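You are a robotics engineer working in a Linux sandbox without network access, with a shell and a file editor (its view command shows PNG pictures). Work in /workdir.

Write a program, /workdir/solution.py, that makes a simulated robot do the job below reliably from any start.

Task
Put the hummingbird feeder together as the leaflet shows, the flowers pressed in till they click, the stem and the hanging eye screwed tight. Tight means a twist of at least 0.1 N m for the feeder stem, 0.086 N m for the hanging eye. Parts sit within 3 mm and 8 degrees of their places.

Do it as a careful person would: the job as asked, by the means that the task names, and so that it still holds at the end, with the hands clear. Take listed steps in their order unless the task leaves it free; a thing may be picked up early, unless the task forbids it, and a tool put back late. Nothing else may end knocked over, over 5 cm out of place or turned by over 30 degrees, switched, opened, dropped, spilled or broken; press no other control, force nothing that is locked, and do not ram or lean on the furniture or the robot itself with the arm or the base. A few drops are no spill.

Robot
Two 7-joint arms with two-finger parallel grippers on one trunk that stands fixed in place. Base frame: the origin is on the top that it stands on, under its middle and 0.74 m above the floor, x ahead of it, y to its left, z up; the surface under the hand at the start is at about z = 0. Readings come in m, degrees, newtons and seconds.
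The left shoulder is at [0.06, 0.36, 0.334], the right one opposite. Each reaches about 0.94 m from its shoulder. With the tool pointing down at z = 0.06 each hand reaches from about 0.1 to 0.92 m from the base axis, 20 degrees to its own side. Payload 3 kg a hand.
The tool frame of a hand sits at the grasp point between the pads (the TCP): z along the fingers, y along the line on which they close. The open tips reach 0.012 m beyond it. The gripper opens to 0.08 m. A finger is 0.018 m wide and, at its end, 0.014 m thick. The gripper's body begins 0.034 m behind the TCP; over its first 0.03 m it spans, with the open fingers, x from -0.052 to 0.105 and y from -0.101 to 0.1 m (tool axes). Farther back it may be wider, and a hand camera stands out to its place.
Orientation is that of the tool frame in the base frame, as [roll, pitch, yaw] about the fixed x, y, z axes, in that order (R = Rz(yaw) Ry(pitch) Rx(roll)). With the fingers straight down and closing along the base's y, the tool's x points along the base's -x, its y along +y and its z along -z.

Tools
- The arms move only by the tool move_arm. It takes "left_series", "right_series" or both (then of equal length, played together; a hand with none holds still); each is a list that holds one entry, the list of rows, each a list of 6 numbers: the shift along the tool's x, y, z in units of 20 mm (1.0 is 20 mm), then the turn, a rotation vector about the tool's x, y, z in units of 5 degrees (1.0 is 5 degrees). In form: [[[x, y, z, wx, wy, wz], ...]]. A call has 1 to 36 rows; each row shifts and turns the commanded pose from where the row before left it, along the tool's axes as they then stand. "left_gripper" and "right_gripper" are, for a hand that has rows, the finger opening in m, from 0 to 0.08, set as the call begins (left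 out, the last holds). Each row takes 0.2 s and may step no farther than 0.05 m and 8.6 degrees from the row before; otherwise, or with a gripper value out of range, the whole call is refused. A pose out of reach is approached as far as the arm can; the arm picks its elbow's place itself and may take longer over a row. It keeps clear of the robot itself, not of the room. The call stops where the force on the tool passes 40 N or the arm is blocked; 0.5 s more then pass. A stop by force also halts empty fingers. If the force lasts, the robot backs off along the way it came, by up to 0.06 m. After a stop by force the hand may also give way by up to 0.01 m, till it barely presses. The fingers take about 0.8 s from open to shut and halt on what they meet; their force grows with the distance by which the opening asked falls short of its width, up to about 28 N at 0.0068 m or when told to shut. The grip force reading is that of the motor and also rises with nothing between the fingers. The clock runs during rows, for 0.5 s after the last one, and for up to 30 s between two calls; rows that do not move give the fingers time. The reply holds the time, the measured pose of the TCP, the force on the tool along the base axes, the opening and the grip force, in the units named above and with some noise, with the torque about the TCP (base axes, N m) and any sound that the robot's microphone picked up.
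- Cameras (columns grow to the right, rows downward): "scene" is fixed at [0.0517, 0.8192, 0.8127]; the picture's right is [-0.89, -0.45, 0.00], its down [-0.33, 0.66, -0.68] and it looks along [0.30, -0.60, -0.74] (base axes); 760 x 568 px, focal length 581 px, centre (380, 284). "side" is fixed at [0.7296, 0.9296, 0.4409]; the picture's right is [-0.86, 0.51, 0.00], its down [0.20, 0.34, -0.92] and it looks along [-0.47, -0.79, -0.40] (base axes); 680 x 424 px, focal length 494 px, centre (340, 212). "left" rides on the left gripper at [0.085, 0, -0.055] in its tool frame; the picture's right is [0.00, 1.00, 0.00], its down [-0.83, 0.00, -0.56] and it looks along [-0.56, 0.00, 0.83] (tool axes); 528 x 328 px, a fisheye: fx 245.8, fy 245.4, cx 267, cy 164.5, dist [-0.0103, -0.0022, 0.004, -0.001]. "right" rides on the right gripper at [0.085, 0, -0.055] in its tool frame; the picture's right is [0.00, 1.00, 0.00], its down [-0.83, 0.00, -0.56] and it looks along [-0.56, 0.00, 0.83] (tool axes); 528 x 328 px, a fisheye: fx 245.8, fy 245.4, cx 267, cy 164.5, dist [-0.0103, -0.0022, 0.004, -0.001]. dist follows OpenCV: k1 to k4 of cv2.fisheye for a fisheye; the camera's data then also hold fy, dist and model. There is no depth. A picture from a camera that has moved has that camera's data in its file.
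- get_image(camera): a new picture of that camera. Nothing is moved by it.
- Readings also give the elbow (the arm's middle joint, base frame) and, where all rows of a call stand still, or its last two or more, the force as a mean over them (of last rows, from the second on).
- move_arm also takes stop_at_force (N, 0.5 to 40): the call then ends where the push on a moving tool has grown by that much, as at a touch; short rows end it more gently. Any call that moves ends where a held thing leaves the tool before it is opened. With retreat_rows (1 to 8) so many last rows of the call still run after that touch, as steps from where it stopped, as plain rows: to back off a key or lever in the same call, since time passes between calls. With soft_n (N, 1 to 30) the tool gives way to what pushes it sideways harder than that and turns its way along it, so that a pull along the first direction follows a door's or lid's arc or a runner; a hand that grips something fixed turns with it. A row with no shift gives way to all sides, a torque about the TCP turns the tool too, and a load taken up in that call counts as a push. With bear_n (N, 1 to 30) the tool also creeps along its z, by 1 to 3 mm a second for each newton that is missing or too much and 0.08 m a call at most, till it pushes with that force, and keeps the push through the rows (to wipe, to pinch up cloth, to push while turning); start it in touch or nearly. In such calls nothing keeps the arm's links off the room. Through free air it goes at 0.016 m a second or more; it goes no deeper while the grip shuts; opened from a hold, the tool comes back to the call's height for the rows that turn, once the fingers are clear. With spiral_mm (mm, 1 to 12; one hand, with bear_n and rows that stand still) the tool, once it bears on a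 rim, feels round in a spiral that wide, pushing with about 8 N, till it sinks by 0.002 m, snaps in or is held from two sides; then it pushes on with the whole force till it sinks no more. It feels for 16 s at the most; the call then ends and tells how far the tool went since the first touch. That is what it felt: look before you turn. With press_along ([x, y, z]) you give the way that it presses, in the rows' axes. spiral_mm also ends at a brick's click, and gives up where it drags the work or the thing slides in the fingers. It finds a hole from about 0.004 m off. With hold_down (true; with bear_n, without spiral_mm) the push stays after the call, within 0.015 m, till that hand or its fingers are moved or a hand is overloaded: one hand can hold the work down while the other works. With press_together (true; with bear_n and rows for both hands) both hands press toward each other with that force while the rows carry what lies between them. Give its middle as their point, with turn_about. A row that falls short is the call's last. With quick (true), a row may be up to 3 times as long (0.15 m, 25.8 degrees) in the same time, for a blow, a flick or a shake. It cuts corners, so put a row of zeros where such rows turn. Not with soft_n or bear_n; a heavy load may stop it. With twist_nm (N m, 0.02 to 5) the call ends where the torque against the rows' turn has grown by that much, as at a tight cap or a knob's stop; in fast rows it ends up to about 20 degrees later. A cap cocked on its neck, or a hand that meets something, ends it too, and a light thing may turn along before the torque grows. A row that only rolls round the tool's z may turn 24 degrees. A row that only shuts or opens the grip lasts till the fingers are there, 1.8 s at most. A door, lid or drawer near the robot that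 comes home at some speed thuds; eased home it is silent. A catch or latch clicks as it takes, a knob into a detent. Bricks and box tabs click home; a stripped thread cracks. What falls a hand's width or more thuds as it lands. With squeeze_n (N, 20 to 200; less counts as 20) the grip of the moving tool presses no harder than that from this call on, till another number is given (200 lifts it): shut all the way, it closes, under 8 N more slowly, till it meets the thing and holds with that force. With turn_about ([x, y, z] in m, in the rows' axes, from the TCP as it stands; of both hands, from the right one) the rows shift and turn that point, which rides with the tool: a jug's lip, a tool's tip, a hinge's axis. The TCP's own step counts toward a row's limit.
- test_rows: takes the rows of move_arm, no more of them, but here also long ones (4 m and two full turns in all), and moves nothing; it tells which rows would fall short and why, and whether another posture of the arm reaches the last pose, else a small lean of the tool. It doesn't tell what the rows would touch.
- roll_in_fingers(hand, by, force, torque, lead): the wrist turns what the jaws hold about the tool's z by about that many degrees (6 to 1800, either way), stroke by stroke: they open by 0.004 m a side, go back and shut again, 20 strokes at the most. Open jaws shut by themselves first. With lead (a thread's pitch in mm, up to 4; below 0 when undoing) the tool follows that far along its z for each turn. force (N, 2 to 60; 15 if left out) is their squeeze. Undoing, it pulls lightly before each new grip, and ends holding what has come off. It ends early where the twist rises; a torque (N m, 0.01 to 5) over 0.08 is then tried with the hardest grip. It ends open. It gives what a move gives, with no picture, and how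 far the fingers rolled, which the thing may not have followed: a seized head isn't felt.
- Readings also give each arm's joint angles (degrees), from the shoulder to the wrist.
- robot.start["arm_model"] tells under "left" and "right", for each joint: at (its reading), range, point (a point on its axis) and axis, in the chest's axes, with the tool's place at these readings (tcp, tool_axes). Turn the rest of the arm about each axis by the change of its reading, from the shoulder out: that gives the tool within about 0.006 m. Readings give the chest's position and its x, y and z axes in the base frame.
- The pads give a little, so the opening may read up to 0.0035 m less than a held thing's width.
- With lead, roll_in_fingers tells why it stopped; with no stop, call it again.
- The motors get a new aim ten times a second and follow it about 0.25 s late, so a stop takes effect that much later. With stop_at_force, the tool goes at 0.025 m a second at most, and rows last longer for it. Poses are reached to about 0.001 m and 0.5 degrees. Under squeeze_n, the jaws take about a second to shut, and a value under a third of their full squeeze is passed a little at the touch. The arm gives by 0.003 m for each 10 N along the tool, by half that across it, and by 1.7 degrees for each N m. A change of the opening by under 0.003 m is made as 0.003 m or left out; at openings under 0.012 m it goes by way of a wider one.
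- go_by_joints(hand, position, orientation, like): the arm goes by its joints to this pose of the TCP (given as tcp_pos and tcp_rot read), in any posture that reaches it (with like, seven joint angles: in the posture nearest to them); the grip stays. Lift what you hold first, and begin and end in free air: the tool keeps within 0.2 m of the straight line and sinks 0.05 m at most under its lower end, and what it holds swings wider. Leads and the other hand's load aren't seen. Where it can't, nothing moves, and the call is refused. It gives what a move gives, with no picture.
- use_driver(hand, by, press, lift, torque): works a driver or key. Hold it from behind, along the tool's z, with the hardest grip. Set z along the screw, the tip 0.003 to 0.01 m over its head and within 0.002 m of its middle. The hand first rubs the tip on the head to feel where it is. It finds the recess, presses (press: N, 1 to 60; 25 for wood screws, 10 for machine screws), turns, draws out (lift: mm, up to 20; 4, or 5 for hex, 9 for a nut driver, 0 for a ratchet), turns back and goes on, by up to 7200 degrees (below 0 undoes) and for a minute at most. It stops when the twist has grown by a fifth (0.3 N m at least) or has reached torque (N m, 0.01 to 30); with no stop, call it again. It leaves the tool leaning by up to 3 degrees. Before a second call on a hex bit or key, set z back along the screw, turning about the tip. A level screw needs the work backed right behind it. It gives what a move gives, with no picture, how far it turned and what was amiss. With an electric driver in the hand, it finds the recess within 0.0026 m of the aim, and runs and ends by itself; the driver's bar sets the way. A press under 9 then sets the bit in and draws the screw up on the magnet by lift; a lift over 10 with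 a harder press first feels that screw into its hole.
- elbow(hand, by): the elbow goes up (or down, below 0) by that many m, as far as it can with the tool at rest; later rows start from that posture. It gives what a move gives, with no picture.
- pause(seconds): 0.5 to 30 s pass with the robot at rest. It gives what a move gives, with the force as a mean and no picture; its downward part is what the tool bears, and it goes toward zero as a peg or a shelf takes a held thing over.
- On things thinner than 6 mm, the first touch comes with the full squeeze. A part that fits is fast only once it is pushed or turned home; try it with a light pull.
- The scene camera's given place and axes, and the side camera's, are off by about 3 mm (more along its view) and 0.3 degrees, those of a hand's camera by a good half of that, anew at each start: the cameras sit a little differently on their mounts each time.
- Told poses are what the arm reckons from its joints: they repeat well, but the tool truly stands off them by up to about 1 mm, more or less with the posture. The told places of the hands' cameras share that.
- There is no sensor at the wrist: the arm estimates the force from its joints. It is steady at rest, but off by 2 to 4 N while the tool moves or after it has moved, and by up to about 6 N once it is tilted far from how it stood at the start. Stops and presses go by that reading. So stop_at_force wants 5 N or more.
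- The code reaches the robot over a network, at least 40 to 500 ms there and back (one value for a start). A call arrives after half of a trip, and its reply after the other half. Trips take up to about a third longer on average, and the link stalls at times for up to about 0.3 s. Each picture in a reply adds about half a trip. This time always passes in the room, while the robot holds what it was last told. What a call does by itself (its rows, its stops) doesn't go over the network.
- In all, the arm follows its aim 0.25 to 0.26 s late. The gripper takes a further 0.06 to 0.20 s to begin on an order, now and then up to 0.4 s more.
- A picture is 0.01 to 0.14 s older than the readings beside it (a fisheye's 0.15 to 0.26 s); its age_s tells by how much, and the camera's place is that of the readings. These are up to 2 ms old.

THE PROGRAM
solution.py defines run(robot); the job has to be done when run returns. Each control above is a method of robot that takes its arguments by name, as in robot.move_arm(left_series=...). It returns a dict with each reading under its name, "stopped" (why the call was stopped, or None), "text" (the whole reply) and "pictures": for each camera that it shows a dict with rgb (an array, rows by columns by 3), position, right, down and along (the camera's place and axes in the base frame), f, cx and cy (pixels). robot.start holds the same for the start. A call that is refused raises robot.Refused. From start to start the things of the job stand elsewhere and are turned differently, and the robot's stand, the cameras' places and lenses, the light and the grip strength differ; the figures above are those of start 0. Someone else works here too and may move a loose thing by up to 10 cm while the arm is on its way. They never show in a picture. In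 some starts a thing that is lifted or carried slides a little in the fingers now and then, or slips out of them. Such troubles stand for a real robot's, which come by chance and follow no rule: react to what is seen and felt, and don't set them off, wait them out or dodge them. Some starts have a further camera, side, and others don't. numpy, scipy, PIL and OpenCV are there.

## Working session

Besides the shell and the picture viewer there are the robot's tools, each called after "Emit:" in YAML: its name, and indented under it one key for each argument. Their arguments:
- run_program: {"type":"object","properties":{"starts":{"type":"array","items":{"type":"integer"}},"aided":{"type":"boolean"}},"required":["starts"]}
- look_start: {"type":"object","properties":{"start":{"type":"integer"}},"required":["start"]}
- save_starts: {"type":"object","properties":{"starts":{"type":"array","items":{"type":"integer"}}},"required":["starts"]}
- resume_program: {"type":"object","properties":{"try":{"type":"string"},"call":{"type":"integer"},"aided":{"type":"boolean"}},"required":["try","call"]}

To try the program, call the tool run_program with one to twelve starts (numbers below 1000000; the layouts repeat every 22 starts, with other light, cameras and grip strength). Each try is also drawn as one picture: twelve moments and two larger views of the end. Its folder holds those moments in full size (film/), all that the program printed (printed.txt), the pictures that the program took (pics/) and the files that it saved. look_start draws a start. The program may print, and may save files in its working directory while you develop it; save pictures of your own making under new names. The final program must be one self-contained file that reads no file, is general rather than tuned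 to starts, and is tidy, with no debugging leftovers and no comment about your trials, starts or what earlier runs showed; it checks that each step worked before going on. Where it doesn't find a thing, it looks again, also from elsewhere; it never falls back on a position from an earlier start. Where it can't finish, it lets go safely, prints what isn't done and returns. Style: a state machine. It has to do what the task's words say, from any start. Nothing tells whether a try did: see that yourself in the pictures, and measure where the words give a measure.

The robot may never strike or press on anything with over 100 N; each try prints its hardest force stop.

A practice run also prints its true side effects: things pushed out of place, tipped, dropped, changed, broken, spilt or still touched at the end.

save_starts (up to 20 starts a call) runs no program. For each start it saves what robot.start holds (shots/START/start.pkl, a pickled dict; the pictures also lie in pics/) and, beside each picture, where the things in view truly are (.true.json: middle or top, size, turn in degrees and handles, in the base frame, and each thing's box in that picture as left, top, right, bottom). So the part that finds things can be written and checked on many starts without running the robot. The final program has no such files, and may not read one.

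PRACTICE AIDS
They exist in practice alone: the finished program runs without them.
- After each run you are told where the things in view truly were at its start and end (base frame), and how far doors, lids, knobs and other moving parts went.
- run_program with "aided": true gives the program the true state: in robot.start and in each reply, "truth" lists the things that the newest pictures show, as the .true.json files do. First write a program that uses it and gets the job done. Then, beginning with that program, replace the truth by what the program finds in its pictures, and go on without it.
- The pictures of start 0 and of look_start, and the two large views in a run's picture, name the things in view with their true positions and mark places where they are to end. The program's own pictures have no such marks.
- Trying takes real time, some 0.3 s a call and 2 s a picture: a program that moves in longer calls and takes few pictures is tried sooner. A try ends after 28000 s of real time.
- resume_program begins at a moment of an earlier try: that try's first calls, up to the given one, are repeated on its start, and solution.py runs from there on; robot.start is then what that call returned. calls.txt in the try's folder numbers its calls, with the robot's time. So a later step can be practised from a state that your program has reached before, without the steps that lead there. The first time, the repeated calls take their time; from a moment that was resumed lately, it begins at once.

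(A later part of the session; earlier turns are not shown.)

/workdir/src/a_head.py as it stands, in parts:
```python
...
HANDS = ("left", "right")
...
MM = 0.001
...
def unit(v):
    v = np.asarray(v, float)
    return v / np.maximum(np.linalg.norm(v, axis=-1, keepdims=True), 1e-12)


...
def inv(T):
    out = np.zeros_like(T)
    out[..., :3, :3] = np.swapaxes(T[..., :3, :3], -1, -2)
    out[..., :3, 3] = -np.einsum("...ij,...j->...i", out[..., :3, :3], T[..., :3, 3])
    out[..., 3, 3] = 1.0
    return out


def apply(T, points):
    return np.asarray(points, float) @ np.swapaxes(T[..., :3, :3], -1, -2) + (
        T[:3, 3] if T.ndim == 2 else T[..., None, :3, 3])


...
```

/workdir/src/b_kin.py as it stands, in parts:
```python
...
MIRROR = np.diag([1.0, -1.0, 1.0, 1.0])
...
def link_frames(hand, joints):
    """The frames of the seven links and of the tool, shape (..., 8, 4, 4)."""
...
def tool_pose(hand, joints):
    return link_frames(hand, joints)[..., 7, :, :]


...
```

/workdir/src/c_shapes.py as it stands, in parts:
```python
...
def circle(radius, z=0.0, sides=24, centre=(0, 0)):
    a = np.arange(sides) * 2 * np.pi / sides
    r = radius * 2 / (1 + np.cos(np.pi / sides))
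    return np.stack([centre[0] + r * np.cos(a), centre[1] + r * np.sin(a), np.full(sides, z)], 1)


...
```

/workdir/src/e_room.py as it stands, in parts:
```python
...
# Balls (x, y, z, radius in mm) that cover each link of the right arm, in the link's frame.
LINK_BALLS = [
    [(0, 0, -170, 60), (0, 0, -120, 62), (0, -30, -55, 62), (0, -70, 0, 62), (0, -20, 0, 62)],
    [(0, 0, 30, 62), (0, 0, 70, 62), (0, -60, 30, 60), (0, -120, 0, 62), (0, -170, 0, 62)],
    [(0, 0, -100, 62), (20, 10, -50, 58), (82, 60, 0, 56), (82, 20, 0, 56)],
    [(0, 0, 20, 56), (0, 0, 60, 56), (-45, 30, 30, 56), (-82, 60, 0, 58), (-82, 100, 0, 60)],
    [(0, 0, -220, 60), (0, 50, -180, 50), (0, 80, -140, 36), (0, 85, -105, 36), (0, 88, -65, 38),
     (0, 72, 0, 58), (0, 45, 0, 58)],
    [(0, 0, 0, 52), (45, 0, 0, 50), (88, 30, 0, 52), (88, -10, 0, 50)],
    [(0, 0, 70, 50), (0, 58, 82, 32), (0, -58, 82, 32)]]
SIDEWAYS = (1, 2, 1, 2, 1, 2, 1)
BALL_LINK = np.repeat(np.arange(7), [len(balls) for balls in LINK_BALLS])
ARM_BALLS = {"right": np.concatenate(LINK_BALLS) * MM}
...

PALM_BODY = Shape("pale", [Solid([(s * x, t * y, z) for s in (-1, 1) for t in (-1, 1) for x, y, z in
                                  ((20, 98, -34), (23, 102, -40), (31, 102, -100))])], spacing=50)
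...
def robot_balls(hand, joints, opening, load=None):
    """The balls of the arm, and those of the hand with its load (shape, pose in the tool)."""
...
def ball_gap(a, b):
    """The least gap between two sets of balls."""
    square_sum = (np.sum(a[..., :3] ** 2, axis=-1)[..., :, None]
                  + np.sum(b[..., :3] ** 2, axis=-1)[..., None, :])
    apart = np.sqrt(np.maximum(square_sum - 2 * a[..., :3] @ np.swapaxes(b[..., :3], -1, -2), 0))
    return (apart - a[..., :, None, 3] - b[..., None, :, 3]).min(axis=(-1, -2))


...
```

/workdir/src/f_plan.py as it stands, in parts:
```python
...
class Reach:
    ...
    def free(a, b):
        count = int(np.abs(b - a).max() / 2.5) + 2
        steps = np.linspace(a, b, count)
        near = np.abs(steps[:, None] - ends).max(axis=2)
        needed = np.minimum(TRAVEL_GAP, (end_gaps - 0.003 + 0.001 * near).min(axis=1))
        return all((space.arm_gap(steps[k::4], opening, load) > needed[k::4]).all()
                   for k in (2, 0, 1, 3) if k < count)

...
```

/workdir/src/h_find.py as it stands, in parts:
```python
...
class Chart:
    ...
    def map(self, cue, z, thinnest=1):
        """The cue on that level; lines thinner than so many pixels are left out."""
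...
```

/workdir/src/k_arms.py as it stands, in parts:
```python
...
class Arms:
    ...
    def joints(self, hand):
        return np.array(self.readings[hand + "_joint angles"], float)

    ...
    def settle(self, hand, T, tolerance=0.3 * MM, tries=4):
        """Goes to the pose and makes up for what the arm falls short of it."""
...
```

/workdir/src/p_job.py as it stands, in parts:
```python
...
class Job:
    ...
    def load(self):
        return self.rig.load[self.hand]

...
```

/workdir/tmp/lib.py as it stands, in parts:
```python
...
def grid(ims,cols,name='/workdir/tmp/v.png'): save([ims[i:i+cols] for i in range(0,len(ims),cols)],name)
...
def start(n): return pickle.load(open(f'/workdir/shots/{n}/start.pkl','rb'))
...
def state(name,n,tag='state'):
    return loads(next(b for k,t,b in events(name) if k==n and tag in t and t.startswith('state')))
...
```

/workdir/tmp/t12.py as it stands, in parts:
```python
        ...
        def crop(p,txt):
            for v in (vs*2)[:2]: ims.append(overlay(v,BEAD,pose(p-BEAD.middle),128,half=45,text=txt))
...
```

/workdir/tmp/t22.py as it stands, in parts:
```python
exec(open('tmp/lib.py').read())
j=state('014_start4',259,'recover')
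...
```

```bash
cd /workdir; cat > tmp/t23.py <<'E'
exec(open('tmp/lib.py').read())
import re,collections
out=pickle.load(open('runs/016_start4/probe.pkl','rb'))
print(collections.Counter(re.sub(r'[\d.]+','#',t)[:150] for _,_,t in out).most_common(8))
def links(h,q):
    arm,hand=robot_balls(h,q,0.08); return [arm[BALL_LINK==k] for k in range(7)]+[hand]
def gaps(ql,qr):
    L,R=links('left',ql),links('right',qr); return np.array([[ball_gap(a,b) for b in R] for a in L])
hit=[];free=[]
for ql,tr,t in out:
    m=re.search(r'row (\d+): the arm would meet the other',t)
    first=re.search(r'row (\d+)',t)
    if m and first.group(1)==m.group(1):
        k=int(m.group(1))-1; g=gaps(ql,tr[k]); i=np.unravel_index(g.argmin(),g.shape); hit.append((g.min(),i,g[:7,:7].min(),g[7,:7].min(),g[:7,7].min(),g[7,7]))
    elif not first:
        g=np.min([gaps(ql,q) for q in tr[8::3]],axis=0); free.append((g.min(),np.unravel_index(g.argmin(),g.shape)))
for h in sorted(hit,key=lambda h:-h[0])[:30]: print('%.3f'%h[0],tuple(map(int,h[1])),np.round(h[2:],3))
print(len(hit),np.percentile([h[0] for h in hit],[5,25,50,75,95]))
print([('%.3f'%g,tuple(map(int,i))) for g,i in sorted(free)[:25]])
E
python tmp/t23.py
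```

```text
[('every row is in reach', 24), ('right hand would fall short: row #, #, #, #, #, #, #, # (row #: the arm would meet the other arm; short by # m and # degrees; no clear posture reaches', 14), ('right hand would fall short: row #, #, #, #, #, #, #, #, #, #, #, #, #, #, #, # (row #: the arm would meet the other arm; short by # m and # degrees; ', 13), ('right hand would fall short: row #, #, #, #, #, #, #, #, #, #, #, #, #, #, #, #, #, # (row #: the arm would meet the other arm; short by # m and # deg', 12), ('right hand would fall short: row #, #, #, #, #, #, #, #, #, #, #, #, # (row #: the arm would meet the other arm; short by # m and # degrees; no clear ', 11), ('right hand would fall short: row #, #, #, #, #, #, #, #, #, #, # (row #: the arm would meet the other arm; short by # m and # degrees; no clear postur', 10), ('right hand would fall short: row #, #, #, #, #, #, #, #, # (row #: the arm would meet the other arm; short by # m and # degrees; no clear posture reac', 10), ('right hand would fall short: row #, #, #, #, #, #, #, #, #, #, #, #, #, # (row #: the arm would meet the other arm; short by # m and # degrees; no cle', 9)]
0.076 (5, 6) [0.08 0.17 0.08 0.14]
0.070 (7, 7) [0.1  0.16 0.07 0.07]
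0.069 (5, 5) [0.07 0.09 0.11 0.08]
0.068 (5, 7) [0.07 0.14 0.07 0.11]
0.067 (6, 7) [0.07 0.1  0.07 0.08]
0.065 (5, 7) [0.08 0.14 0.07 0.1 ]
0.065 (5, 5) [0.07 0.1  0.12 0.1 ]
0.061 (5, 7) [0.09 0.13 0.06 0.07]
0.059 (4, 7) [0.07 0.15 0.06 0.18]
0.058 (5, 7) [0.11 0.18 0.06 0.09]
0.058 (5, 7) [0.1  0.17 0.06 0.09]
0.055 (5, 7) [0.11 0.23 0.06 0.14]
0.053 (5, 7) [0.08 0.13 0.05 0.07]
0.053 (6, 7) [0.08 0.11 0.05 0.06]
0.052 (5, 7) [0.1  0.19 0.05 0.1 ]
0.051 (6, 7) [0.08 0.12 0.05 0.06]
0.048 (4, 7) [0.06 0.22 0.05 0.16]
0.047 (5, 7) [0.07 0.19 0.05 0.11]
0.046 (4, 6) [0.05 0.24 0.05 0.18]
0.046 (5, 5) [0.05 0.07 0.07 0.07]
0.043 (5, 7) [0.05 0.16 0.04 0.09]
0.043 (7, 6) [0.05 0.04 0.1  0.05]
0.041 (5, 6) [0.04 0.14 0.04 0.13]
0.040 (5, 7) [0.06 0.15 0.04 0.08]
0.029 (7, 7) [0.06 0.05 0.05 0.03]
0.028 (4, 7) [0.09 0.28 0.03 0.21]
0.026 (0, 7) [0.1  0.2  0.03 0.18]
0.021 (5, 7) [0.05 0.14 0.02 0.04]
0.020 (4, 5) [0.02 0.23 0.07 0.18]
0.019 (6, 7) [0.05 0.11 0.02 0.03]
192 [-0.06 -0.03 -0.02 -0.01  0.06]
[('-0.052', (6, 7)), ('-0.051', (6, 4)), ('-0.047', (5, 4)), ('-0.047', (7, 6)), ('-0.046', (7, 6)), ('-0.037', (7, 7)), ('-0.037', (7, 7)), ('-0.036', (7, 4)), ('-0.030', (7, 7)), ('-0.028', (7, 7)), ('-0.025', (5, 4)), ('-0.023', (7, 4)), ('-0.016', (7, 7)), ('-0.015', (7, 7)), ('-0.012', (7, 5)), ('-0.011', (7, 7)), ('0.003', (3, 6)), ('0.013', (7, 7)), ('0.018', (7, 4)), ('0.020', (7, 7)), ('0.025', (7, 7)), ('0.055', (7, 7)), ('0.062', (3, 7)), ('0.103', (7, 4))]
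```

```bash
cd /workdir; cat >> tmp/t23.py <<'E'
print('----')
H=[]
for n,(ql,tr,t) in enumerate(out):
    m=re.search(r'row (\d+): the arm would meet the other',t); first=re.search(r'row (\d+)',t)
    if m and first.group(1)==m.group(1):
        k=int(m.group(1))-1; g=gaps(ql,tr[k])
        rows=re.search(r'row ([\d, ]+)',t).group(1)
        if g.min()>0.015: print(n,ql.round(),tr[k].round(),'%.3f'%g.min(),rows[:40],'|',re.search(r'short by [^;)]*',t).group(0), tool_pose('left',ql)[:3,3],tool_pose('right',tr[k])[:3,3])
E
python tmp/t23.py | sed -n '/----/,$p' | cut -c1-260
```

```text
----
7 [  25.  -25.   -4.  153.   -1.   63. -176.] [ -9. -67.  69. 126.  99.  79.  -7.] 0.026 27, 28, 29, 30, 31, 32, 33, 34, 35, 36  | short by 0.004 m and 0.0 degrees [0.38 0.24 0.26] [0.07 0.23 0.4 ]
10 [  25.  -25.   -4.  153.   -1.   63. -176.] [  6.  -4.  54. 118. -12. 101. -51.] 0.046 21, 22, 23, 24, 25, 26, 27, 28, 29, 30,  | short by 0.017 m and 3.0 degrees [0.38 0.24 0.26] [ 0.3  -0.04  0.35]
13 [  25.  -25.   -4.  153.   -1.   63. -176.] [-13. -39.  65. 108.  60.  90. -18.] 0.048 32, 33, 34, 35, 36  | short by 0.007 m and 1.0 degrees [0.38 0.24 0.26] [0.13 0.19 0.49]
14 [  25.  -25.   -4.  153.   -1.   63. -176.] [-29. -42.  65. 118.  56.  87.  71.] 0.021 24, 25, 26, 27, 28, 29, 30, 31, 32, 33,  | short by 0.012 m and 1.0 degrees [0.38 0.24 0.26] [0.31 0.09 0.42]
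47 [  38.   -8.    7.  144.  -30.   21. -129.] [-11. -75.  43. 151.  79. 114.  33.] 0.041 22, 23, 24, 25, 26, 27, 28, 29, 30, 31,  | short by 0.004 m and 0.0 degrees [ 0.43 -0.01  0.28] [ 0.14 -0.    0.4 ]
69 [  38.   -8.    7.  144.  -30.   21. -129.] [ -1. -89.  61. 157.  70.  94.  57.] 0.068 20, 21, 22, 23, 24, 25, 26, 27, 28, 29,  | short by 0.019 m and 2.0 degrees [ 0.43 -0.01  0.28] [ 0.16 -0.03  0.29]
72 [ 30.  -6. -10. 137.  -0.  54.  10.] [ 13. -24.  43. 136.  24.  37. -70.] 0.058 24, 25, 26, 27, 28, 29, 30, 31, 32, 33,  | short by 0.017 m and 3.0 degrees [0.49 0.2  0.25] [0.34 0.09 0.4 ]
77 [ 30.  -6. -10. 137.  -0.  54.  10.] [  1.  -4.  57. 117. -29.  95. -50.] 0.067 20, 21, 22, 23, 24, 25, 26, 27, 28, 29,  | short by 0.013 m and 3.0 degrees [0.49 0.2  0.25] [ 0.38 -0.04  0.37]
82 [ 30.  -6. -10. 137.  -0.  54.  10.] [ -8. -10.  51. 114.  19.  65. -11.] 0.058 24, 25, 26, 27, 28, 29, 30, 31, 32, 33,  | short by 0.016 m and 1.0 degrees [0.49 0.2  0.25] [0.43 0.06 0.43]
109 [ 54. -14.  11. 143.  -3.  50.  87.] [-32. -83.  33. 109.  44. 149.  28.] 0.059 23, 24, 25, 26, 27, 28, 29, 30, 31, 32,  | short by 0.018 m and 1.0 degrees [ 0.26 -0.04  0.27] [ 0.07 -0.04  0.54]
133 [43. 12. -1. 99.  3. 89.  7.] [-12. -46.  39. 140.  47. 110.   6.] 0.069 15, 16, 17, 18, 19, 20, 21, 22, 23, 24,  | short by 0.004 m and 0.0 degrees [ 0.46 -0.01  0.34] [ 0.23 -0.08  0.4 ]
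137 [43. 12. -1. 99.  3. 89.  7.] [ -1. -44.  36. 143.  58.  81. -28.] 0.029 24, 25, 26, 27, 28, 29, 30, 31, 32, 33,  | short by 0.013 m and 1.0 degrees [ 0.46 -0.01  0.34] [ 0.28 -0.01  0.41]
138 [43. 12. -1. 99.  3. 89.  7.] [ -8. -26.  23. 125.  35.  90. -43.] 0.019 23, 24, 25, 26, 27, 28, 29, 30, 31, 32,  | short by 0.004 m and 1.0 degrees [ 0.46 -0.01  0.34] [ 0.41 -0.14  0.45]
140 [43. 12. -1. 99.  3. 89.  7.] [-22. -42.  32. 125.  30. 113.  11.] 0.065 16, 17, 18, 19, 20, 21, 22, 23, 24, 25,  | short by 0.014 m and 0.0 degrees [ 0.46 -0.01  0.34] [ 0.31 -0.17  0.49]
144 [43. 12. -1. 99.  3. 89.  7.] [-17. -41.  28. 135.  41.  97.  -2.] 0.051 15, 16, 17, 18, 19, 20, 21, 22, 23, 24,  | short by 0.017 m and 1.0 degrees [ 0.46 -0.01  0.34] [ 0.34 -0.15  0.44]
145 [43. 12. -1. 99.  3. 89.  7.] [-14. -44.  39. 136.  20. 118.  -4.] 0.065 12, 13, 14, 15, 16, 17, 18, 19, 20, 21,  | short by 0.006 m and 0.0 degrees [ 0.46 -0.01  0.34] [ 0.23 -0.18  0.41]
146 [43. 12. -1. 99.  3. 89.  7.] [ -4. -38.  37. 146.   6.  88. -30.] 0.043 8, 9, 10, 11, 12, 13, 14, 15, 16, 17, 18 | short by 0.035 m and 5.0 degrees [ 0.46 -0.01  0.34] [ 0.31 -0.21  0.33]
148 [43. 12. -1. 99.  3. 89.  7.] [-27. -46.  32. 132.  43. 115.  34.] 0.053 16, 17, 18, 19, 20, 21, 22, 23, 24, 25,  | short by 0.015 m and 1.0 degrees [ 0.46 -0.01  0.34] [ 0.3  -0.15  0.46]
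150 [43. 12. -1. 99.  3. 89.  7.] [  3. -38.  33. 104.  42. 101. -60.] 0.028 29, 30, 31, 32, 33, 34, 35, 36  | short by 0.01 m and 2.0 degrees [ 0.46 -0.01  0.34] [0.21 0.03 0.64]
154 [43. 12. -1. 99.  3. 89.  7.] [-20. -52.  31. 135.  30.  91.   8.] 0.070 11, 12, 13, 14, 15, 16, 17, 18, 19, 20,  | short by 0.008 m and 1.0 degrees [ 0.46 -0.01  0.34] [ 0.35 -0.18  0.48]
157 [ 62.   7. -20. 123. -11.  51.  95.] [-15. -27.  34. 126.  33. 107.  -2.] 0.016 16, 17, 18, 19, 20, 21, 22, 23, 24, 25,  | short by 0.015 m and 1.0 degrees [0.49 0.   0.25] [ 0.33 -0.13  0.42]
158 [ 62.   7. -20. 123. -11.  51.  95.] [-19. -65.  39. 154.  64.  94.  50.] 0.040 19, 20, 21, 22, 23, 24, 25, 26, 27, 28,  | short by 0.012 m and 1.0 degrees [0.49 0.   0.25] [ 0.29 -0.1   0.37]
165 [ 62.   7. -20. 123. -11.  51.  95.] [ -1. -41.  38. 140.  10.  79. -35.] 0.043 17, 18, 19, 20, 21, 22, 23, 24, 25, 26,  | short by 0.003 m and 0.0 degrees [0.49 0.   0.25] [ 0.34 -0.13  0.39]
169 [ 62.   7. -20. 123. -11.  51.  95.] [-13. -55.  43. 143.  52. 111.  21.] 0.076 13, 14, 15, 16, 17, 18, 19, 20, 21, 22,  | short by 0.009 m and 0.0 degrees [0.49 0.   0.25] [ 0.2  -0.07  0.38]
170 [ 62.   7. -20. 123. -11.  51.  95.] [ -6. -52.  47. 126.  39.  99.  -9.] 0.046 22, 23, 24, 25, 26, 27, 28, 29, 30, 31,  | short by 0.018 m and 1.0 degrees [0.49 0.   0.25] [0.21 0.   0.45]
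175 [ 62.   7. -20. 123. -11.  51.  95.] [ -9. -46.  33. 140.  37.  90. -11.] 0.047 13, 14, 15, 16, 17, 18, 19, 20, 21, 22,  | short by 0.01 m and 1.0 degrees [0.49 0.   0.25] [ 0.32 -0.12  0.42]
177 [ 62.   7. -20. 123. -11.  51.  95.] [-17. -76.  39. 148.  55.  92.  36.] 0.055 21, 22, 23, 24, 25, 26, 27, 28, 29, 30,  | short by 0.016 m and 2.0 degrees [0.49 0.   0.25] [ 0.28 -0.09  0.43]
179 [ 62.   7. -20. 123. -11.  51.  95.] [-10. -46.  53. 119.  26. 112.  -4.] 0.020 24, 25, 26, 27, 28, 29, 30, 31, 32, 33,  | short by 0.009 m and 1.0 degrees [0.49 0.   0.25] [ 0.2  -0.03  0.45]
217 [ 60.  -9. -13. 132.  17.  80.  34.] [-20. -56.  34. 137.  46. 117.  18.] 0.053 14, 15, 16, 17, 18, 19, 20, 21, 22, 23,  | short by 0.007 m and 0.0 degrees [0.29 0.03 0.3 ] [ 0.23 -0.12  0.45]
224 [ 60.  -9. -13. 132.  17.  80.  34.] [ 12. -60.  43. 136.  11.  88. -54.] 0.061 17, 18, 19, 20, 21, 22, 23, 24, 25, 26,  | short by 0.02 m and 4.0 degrees [0.29 0.03 0.3 ] [ 0.2  -0.07  0.47]
226 [ 60.  -9. -13. 132.  17.  80.  34.] [-35. -72.  37. 121.  42. 126.  59.] 0.052 25, 26, 27, 28, 29, 30, 31, 32, 33, 34,  | short by 0.015 m and 2.0 degrees [0.29 0.03 0.3 ] [ 0.23 -0.09  0.52]
```

```bash
cd /workdir; cat >> tmp/t23.py <<'E'
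print('====')
for n,(ql,tr,t) in enumerate(out):
    m=re.search(r'row (\d+): the arm would meet the other',t); first=re.search(r'row (\d+)',t)
    if m and first.group(1)==m.group(1):
        k=int(m.group(1))-1; g=gaps(ql,tr[k])
        if g.min()>0.035:
            F=link_frames('left',ql); R=np.concatenate(links('right',tr[k])); w=F[5,:3,3]
            d=np.linalg.norm(R[:,:3]-w,axis=1)-R[:,3]; i=d.argmin(); p=R[i,:3]+unit(w-R[i,:3])*R[i,3]
            print(n,'%.3f'%d[i],i,'in4',(apply(inv(F[4]),p)*1000).round(),'in5',(apply(inv(F[5]),p)*1000).round(),'base',((p-w)*1000).round())
E
python tmp/t23.py | sed -n '/====/,$p' | cut -c1-260
```

```text
====
10 0.098 28 in4 [-37. -90.   1.] in5 [ 18. -33. -90.] base [-12. -92.  30.]
13 0.137 42 in4 [   8. -120.  -66.] in5 [ -63.  -22. -120.] base [-98. -89.  36.]
47 0.117 48 in4 [-64. -89. -40.] in5 [ 45. -61. -89.] base [-92. -64.  35.]
69 0.120 48 in4 [ -16. -117.   20.] in5 [  22.   13. -117.] base [-89. -65. -47.]
72 0.110 33 in4 [ -12. -110.    5.] in5 [  11.   -7. -110.] base [ -26. -107.    7.]
77 0.122 28 in4 [ -15. -101.  -68.] in5 [ -45.  -52. -101.] base [-72. -80.  58.]
82 0.114 41 in4 [  -7. -112.  -21.] in5 [ -13.  -18. -112.] base [ -49. -101.   21.]
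109 0.119 41 in4 [-43. -73. -84.] in5 [-37. -87. -73.] base [-88.   2.  81.]
133 0.121 28 in4 [ -16. -119.    3.] in5 [   3.  -16. -119.] base [-71. -96.  19.]
140 0.117 48 in4 [   7. -117.   -7.] in5 [  -7.    7. -117.] base [-83. -83.   1.]
144 0.112 48 in4 [  18. -110.    8.] in5 [   8.   18. -110.] base [-72. -85. -15.]
145 0.117 28 in4 [ -25. -114.    3.] in5 [   3.  -25. -114.] base [-65. -93.  27.]
146 0.100 28 in4 [ 11. -98.  11.] in5 [ 11.  12. -98.] base [-60. -79. -10.]
148 0.116 48 in4 [  20. -112.   22.] in5 [  22.   20. -112.] base [-64. -94. -22.]
154 0.122 48 in4 [   1. -122.    6.] in5 [   6.    1. -122.] base [-75. -96.   2.]
158 0.105 41 in4 [-33. -93.  38.] in5 [ 50.  -2. -93.] base [-37. -97. -17.]
165 0.109 49 in4 [-41. -95.  34.] in5 [ 52. -10. -95.] base [ -39. -101.   -9.]
169 0.128 32 in4 [ -27. -114.  -52.] in5 [ -23.  -54. -114.] base [-107.  -62.   31.]
170 0.136 49 in4 [ -4. -96. -96.] in5 [-72. -64. -96.] base [-127.  -16.   46.]
175 0.117 41 in4 [ -39. -108.  -25.] in5 [   5.  -46. -108.] base [-83. -79.  24.]
177 0.107 41 in4 [-44. -90. -36.] in5 [ -0. -56. -90.] base [-75. -65.  38.]
217 0.111 41 in4 [  20. -102.   40.] in5 [  37.   26. -102.] base [ -49. -100.   -9.]
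224 0.113 33 in4 [   9. -112.   12.] in5 [  10.   11. -112.] base [-64. -91.  18.]
226 0.108 41 in4 [ -27. -101.   26.] in5 [  31.  -22. -101.] base [-28. -98.  35.]
```

```bash
cd /workdir; cat > tmp/t24.py <<'E'
exec(open('tmp/lib.py').read())
ims=[]
for n,cam in ((0,'side'),(0,'scene')):
    s=start(n); p=s['pictures'][cam]; im=np.ascontiguousarray(p['rgb']).copy()
    for h in HANDS:
        arm,hand=robot_balls(h,s[h+'_joint angles'],0.08)
        for b,l in zip(arm,BALL_LINK):
            d=b[:3]-p['position']; z=d@p['along']
            if z<0.05: continue
            u=(int(p['cx']+p['f']*(d@p['right'])/z),int(p['cy']+p['f']*(d@p['down'])/z))
            cv2.circle(im,u,int(p['f']*b[3]/z),[(255,0,0),(0,255,0),(0,0,255),(255,255,0),(255,0,255),(0,255,255),(255,128,0)][l],1)
    ims.append(im)
grid(ims,2)
E
python tmp/t24.py
```

```text
(no output)
```

View /workdir/tmp/v.png

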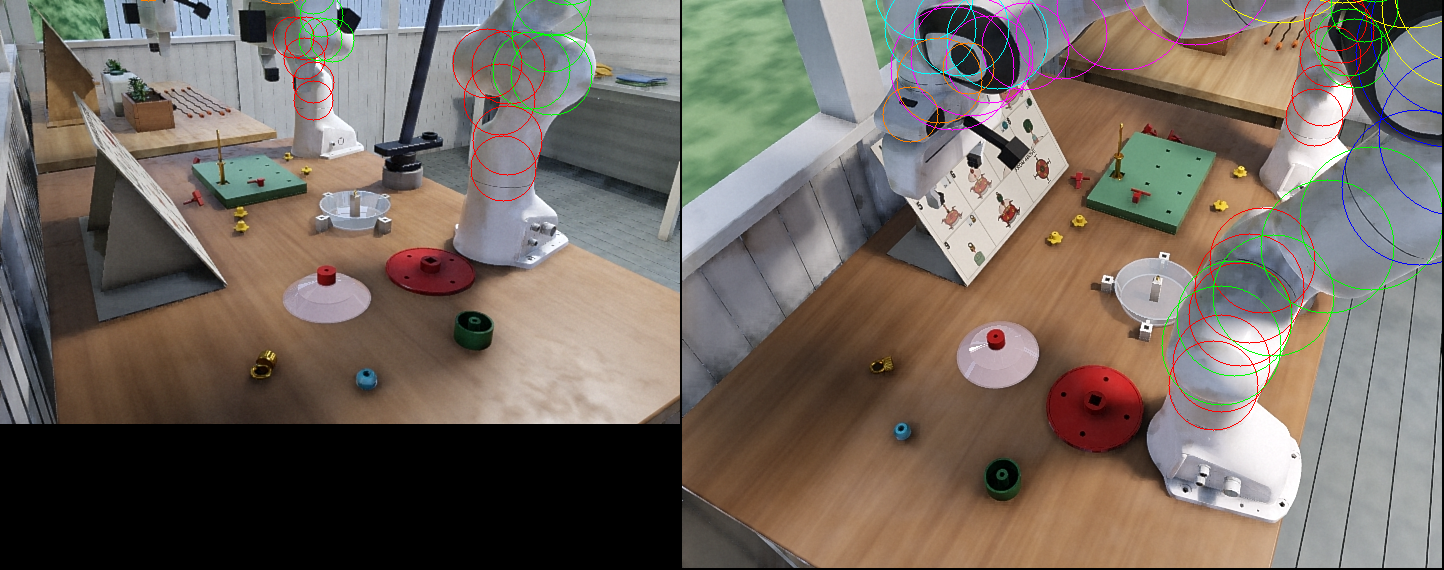

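```bash
cd /workdir; ls runs/016_start4/film | tail -3; cat > tmp/t24.py <<'E'
exec(open('tmp/lib.py').read())
ims=[]
out=pickle.load(open('runs/016_start4/probe.pkl','rb'))
j=state('014_start4',259,'recover')
for f,Q in ((sorted(glob.glob('runs/016_start4/film/*.png'))[-1],dict(left=out[-1][0],right=j.rig.parking['right'].joints)),(sorted(glob.glob('runs/014_start4/film/*.png'))[-1],{h:j.arms.joints(h) for h in HANDS})):
    p=start(4)['pictures']['scene']; im=np.array(Image.open(f).convert('RGB')); print(im.shape)
    for h in HANDS:
        arm,hand=robot_balls(h,Q[h],0.08)
        for b,l in zip(arm,BALL_LINK):
            d=b[:3]-p['position']; z=d@p['along']
            if z<0.05 or l<3: continue
            u=(int(p['cx']+p['f']*(d@p['right'])/z),int(p['cy']+p['f']*(d@p['down'])/z))
            cv2.circle(im,u,int(p['f']*b[3]/z),[(255,0,0),(0,255,0),(0,0,255),(255,255,0),(255,0,255),(0,255,255),(255,128,0)][l],1)
    ims.append(im)
grid(ims,2)
E
python tmp/t24.py
```

```text
09_99s.png
10_112s.png
11_120s.png
(400, 640, 3)
(400, 640, 3)
```

View /workdir/tmp/v.png

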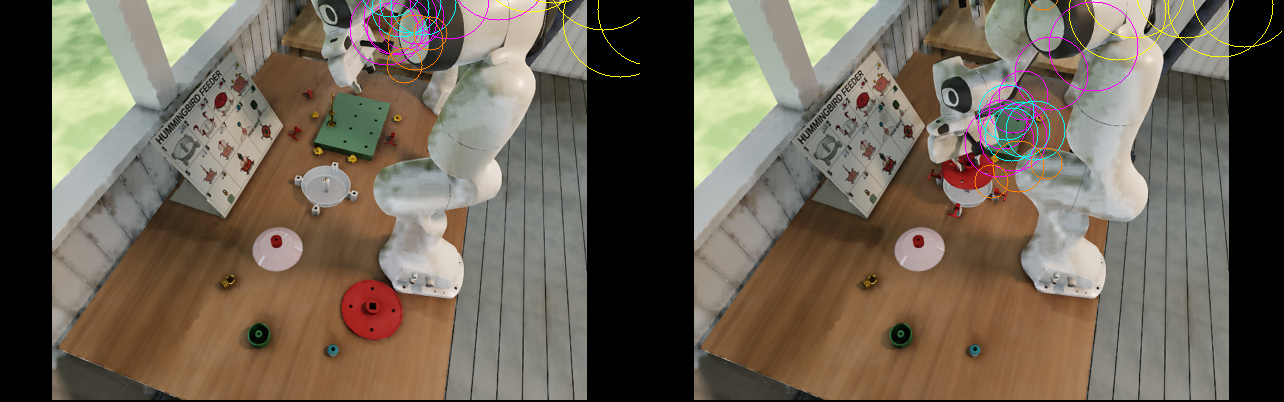

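```bash
cd /workdir; sed -i "s|im=np.array(Image.open(f).convert('RGB')); print(im.shape)|im=np.array(Image.open(f).convert('RGB').crop((52,0,587,400)).resize((760,568),Image.BICUBIC))|" tmp/t24.py; python tmp/t24.py
```

```text
(no output)
```

View /workdir/tmp/v.png

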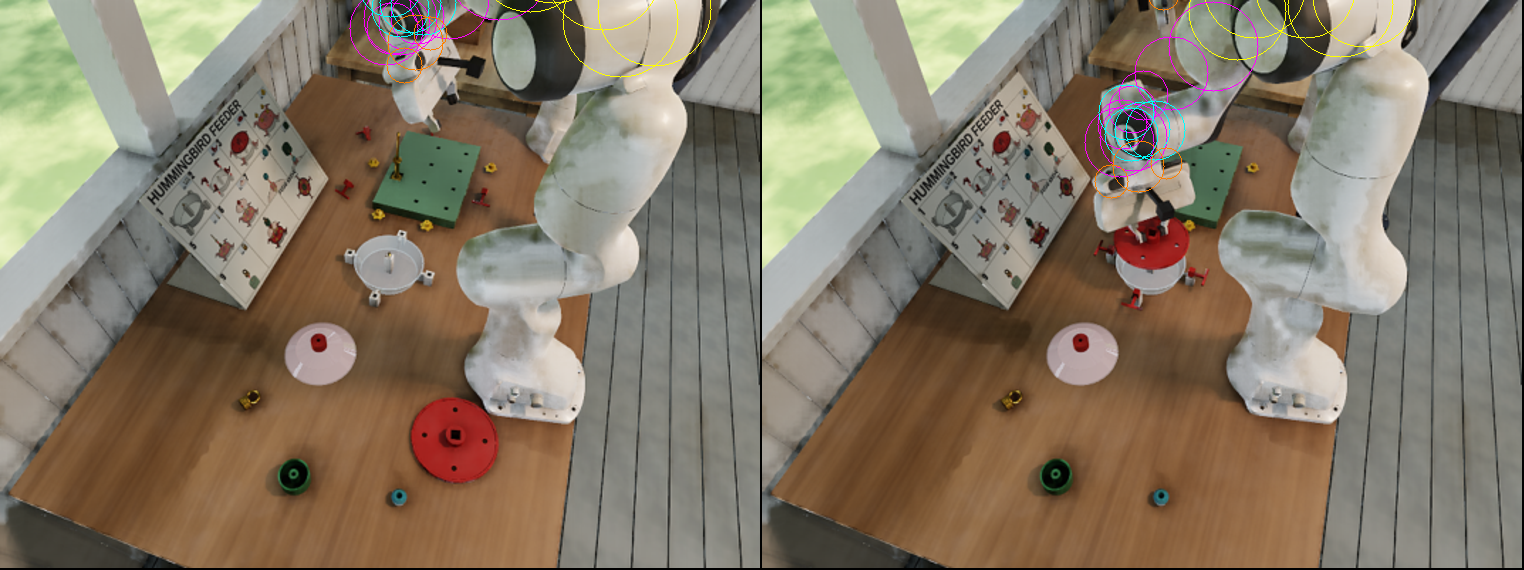

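```bash
cd /workdir; cat > tmp/t25.py <<'E'
exec(open('tmp/lib.py').read())
import re
out=pickle.load(open('runs/016_start4/probe.pkl','rb'))
def gap(ql,qr): return ball_gap(np.concatenate(robot_balls('left',ql,0.08),axis=-2),np.concatenate(robot_balls('right',qr,0.08),axis=-2))
base={h:ARM_BALLS[h].copy() for h in HANDS}
for fl,fr in product((1,-1),repeat=2):
    for h,f in zip(HANDS,(fl,fr)):
        ARM_BALLS[h]=base[h].copy(); ARM_BALLS[h][BALL_LINK==4,1]*=f
    hit=[];free=[]
    for ql,tr,t in out:
        m=re.search(r'row (\d+): the arm would meet the other',t); first=re.search(r'row (\d+)',t)
        k=int(first.group(1))-1 if first else 36
        if m and first.group(1)==m.group(1): hit.append(gap(ql,tr[k]))
        if k>1: free.append(gap(ql,tr[:k]).min())
    print(fl,fr,'hit',np.percentile(hit,[0,5,25,50,75,95,100]),'free',np.percentile(free,[0,5,25,50]))
E
python tmp/t25.py
```

```text
1 1 hit [-0.08 -0.06 -0.03 -0.02 -0.01  0.06  0.08] free [-0.08 -0.06 -0.03 -0.01]
1 -1 hit [-0.08 -0.06 -0.03 -0.02 -0.    0.06  0.08] free [-0.07 -0.06 -0.02 -0.01]
-1 1 hit [-0.08 -0.06 -0.03 -0.02 -0.01 -0.    0.03] free [-0.08 -0.06 -0.03 -0.01]
-1 -1 hit [-0.08 -0.06 -0.03 -0.02 -0.01 -0.    0.03] free [-0.07 -0.06 -0.02 -0.01]
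```

```bash
cd /workdir; python - <<'E'
s=open('src/e_room.py').read()
old=s[s.index("LINK_BALLS = ["):s.index("SIDEWAYS =")]
new='''LINK_BALLS = [
    [(0, 0, -170, 60), (0, 0, -120, 62), (0, 30, -55, 62), (0, 70, 0, 62), (0, 20, 0, 62)],
    [(0, 0, -30, 62), (0, 0, -70, 62), (0, -60, -30, 60), (0, -120, 0, 62), (0, -170, 0, 62)],
    [(0, 0, -100, 62), (20, -10, -50, 58), (82, -60, 0, 56), (82, -20, 0, 56)],
    [(0, 0, -20, 56), (0, 0, -60, 56), (-45, 30, -30, 56), (-82, 60, 0, 58), (-82, 100, 0, 60)],
    [(0, 0, -220, 60), (0, -50, -180, 50), (0, -80, -140, 36), (0, -85, -105, 36),
     (0, -88, -65, 38), (0, -72, 0, 58), (0, -45, 0, 58)],
    [(0, 0, 0, 52), (45, 0, 0, 50), (88, 30, 0, 52), (88, -10, 0, 50)],
    [(0, 0, 70, 50), (0, 58, 82, 32), (0, -58, 82, 32)]]
'''
open('src/e_room.py','w').write(s.replace(old,new))
E
sed -i 's/if z<0.05 or l<3: continue/if z<0.05: continue/' tmp/t24.py; python tmp/t24.py; python tmp/t25.py | head -1
```

```text
1 1 hit [-0.08 -0.06 -0.03 -0.02 -0.01 -0.    0.02] free [-0.07 -0.06 -0.02 -0.01]
```

View /workdir/tmp/v.png

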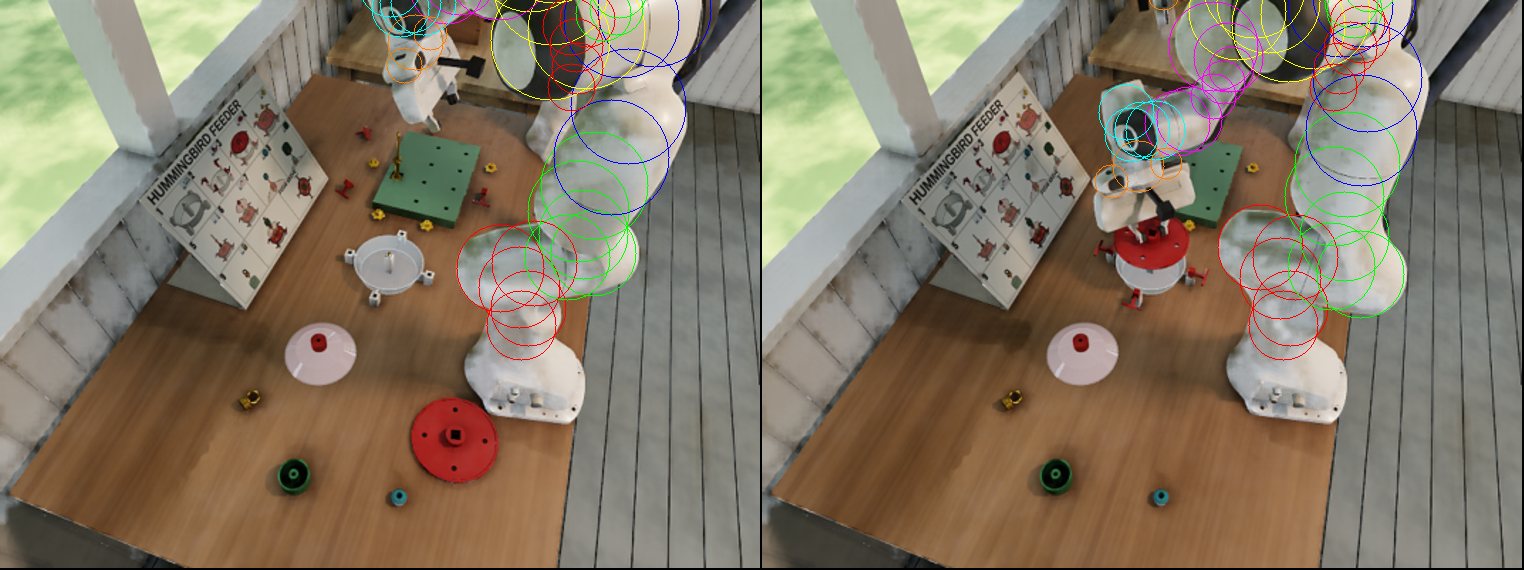

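```bash
cd /workdir; ls runs/014_start4/film; cat > tmp/t24.py <<'E'
exec(open('tmp/lib.py').read())
import re
txt=open('runs/014_start4/texts.txt').read()
R=[(float(m.group(1)),eval(m.group(2)),eval(m.group(3))) for m in re.finditer(r't: ([\d.]+)\n.*?left_joint angles: (\[.*?\]).*?right_joint angles: (\[.*?\])',txt,re.S)]
ims=[]
for f in [sorted(glob.glob('runs/014_start4/film/*.png'))[i] for i in (4,6,8)]:
    t=float(re.search(r'_(\d+)s',f).group(1)); r=min(R,key=lambda r:abs(r[0]-t)); print(t,r)
    p=start(4)['pictures']['scene']; im=np.array(Image.open(f).convert('RGB').crop((52,0,587,400)).resize((760,568),Image.BICUBIC))
    arm,hand=robot_balls('right',r[2],0.08)
    for b,l in zip(arm,BALL_LINK):
        d=b[:3]-p['position']; z=d@p['along']
        u=(int(p['cx']+p['f']*(d@p['right'])/z),int(p['cy']+p['f']*(d@p['down'])/z))
        cv2.circle(im,u,int(p['f']*b[3]/z),[(255,0,0),(0,255,0),(0,0,255),(255,255,0),(255,0,255),(0,255,255),(255,128,0)][l],1)
    ims.append(im[:380,200:700])
grid(ims,3)
E
python tmp/t24.py
```

```text
00_36s.png
01_56s.png
02_74s.png
03_97s.png
04_118s.png
05_141s.png
06_172s.png
07_202s.png
08_244s.png
09_302s.png
10_355s.png
11_400s.png
118.0 (117.6, [-37.2, -18.1, 7.2, 130.5, -12.3, 93.0, -28.6], [29.2, 18.3, 3.8, 119.4, -45.1, 36.3, -39.0])
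172.0 (172.0, [-35.6, -18.0, 5.6, 130.4, -12.7, 93.2, -28.6], [65.7, 16.2, 1.2, 153.3, -16.0, 37.5, -185.8])
244.0 (244.2, [-35.3, -18.0, 5.4, 130.5, -12.7, 93.1, -28.5], [66.1, 11.5, 3.4, 111.3, 7.9, 59.0, -112.5])
```

View /workdir/tmp/v.png

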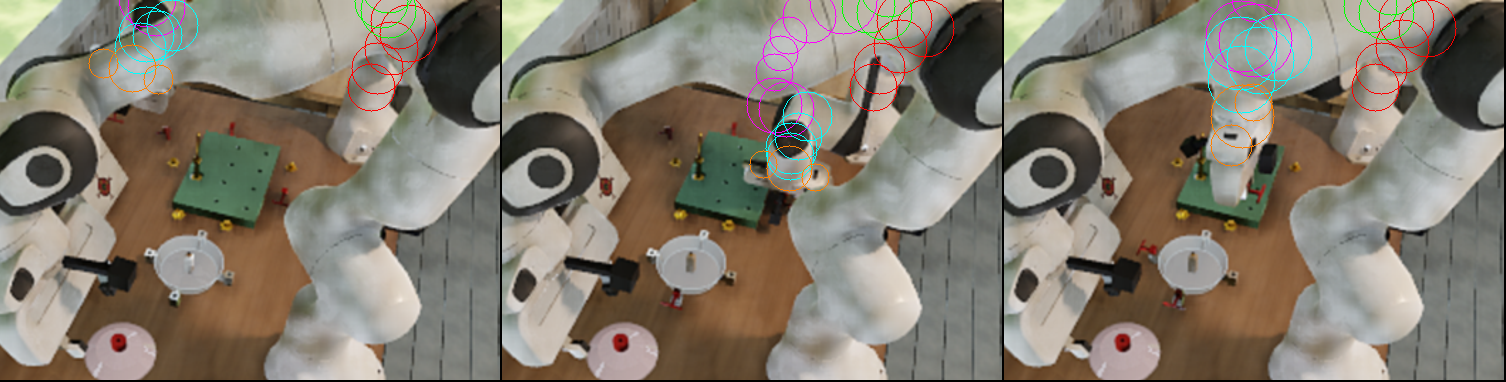

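```bash
cd /workdir; python - <<'E'
s=open('src/e_room.py').read()
old=s[s.index("LINK_BALLS = ["):s.index("PALM_BODY =")]
new='''LINK_BALLS = [
    [(0, 0, -170, 60), (0, 0, -120, 62), (0, -30, -55, 62), (0, -70, 0, 62), (0, -20, 0, 62)],
    [(0, 0, 30, 62), (0, 0, 70, 62), (0, -60, 30, 60), (0, -120, 0, 62), (0, -170, 0, 62)],
    [(0, 0, -100, 62), (20, 10, -50, 58), (82, 60, 0, 56), (82, 20, 0, 56)],
    [(0, 0, 20, 56), (0, 0, 60, 56), (-45, 30, 30, 56), (-82, 60, 0, 58), (-82, 100, 0, 60)],
    [(0, 0, -220, 60), (0, 50, -180, 50), (0, 80, -140, 36), (0, 85, -105, 36), (0, 88, -65, 38),
     (0, 72, 0, 58), (0, 45, 0, 58)],
    [(0, 0, 0, 52), (45, 0, 0, 50), (88, 30, 0, 52), (88, -10, 0, 50)],
    [(0, 0, 70, 50), (0, 58, 82, 32), (0, -58, 82, 32)]]
BALL_LINK = np.repeat(np.arange(7), [len(balls) for balls in LINK_BALLS])
ARM_BALLS = {"right": np.concatenate(LINK_BALLS) * MM}
ARM_BALLS["left"] = ARM_BALLS["right"] @ MIRROR

'''
open('src/e_room.py','w').write(s.replace(old,new))
E
python tmp/t24.py; python tmp/t25.py | head -1
```

```text
118.0 (117.6, [-37.2, -18.1, 7.2, 130.5, -12.3, 93.0, -28.6], [29.2, 18.3, 3.8, 119.4, -45.1, 36.3, -39.0])
172.0 (172.0, [-35.6, -18.0, 5.6, 130.4, -12.7, 93.2, -28.6], [65.7, 16.2, 1.2, 153.3, -16.0, 37.5, -185.8])
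244.0 (244.2, [-35.3, -18.0, 5.4, 130.5, -12.7, 93.1, -28.5], [66.1, 11.5, 3.4, 111.3, 7.9, 59.0, -112.5])
1 1 hit [-0.08 -0.06 -0.03 -0.02 -0.01 -0.    0.02] free [-0.08 -0.06 -0.03 -0.01]
```

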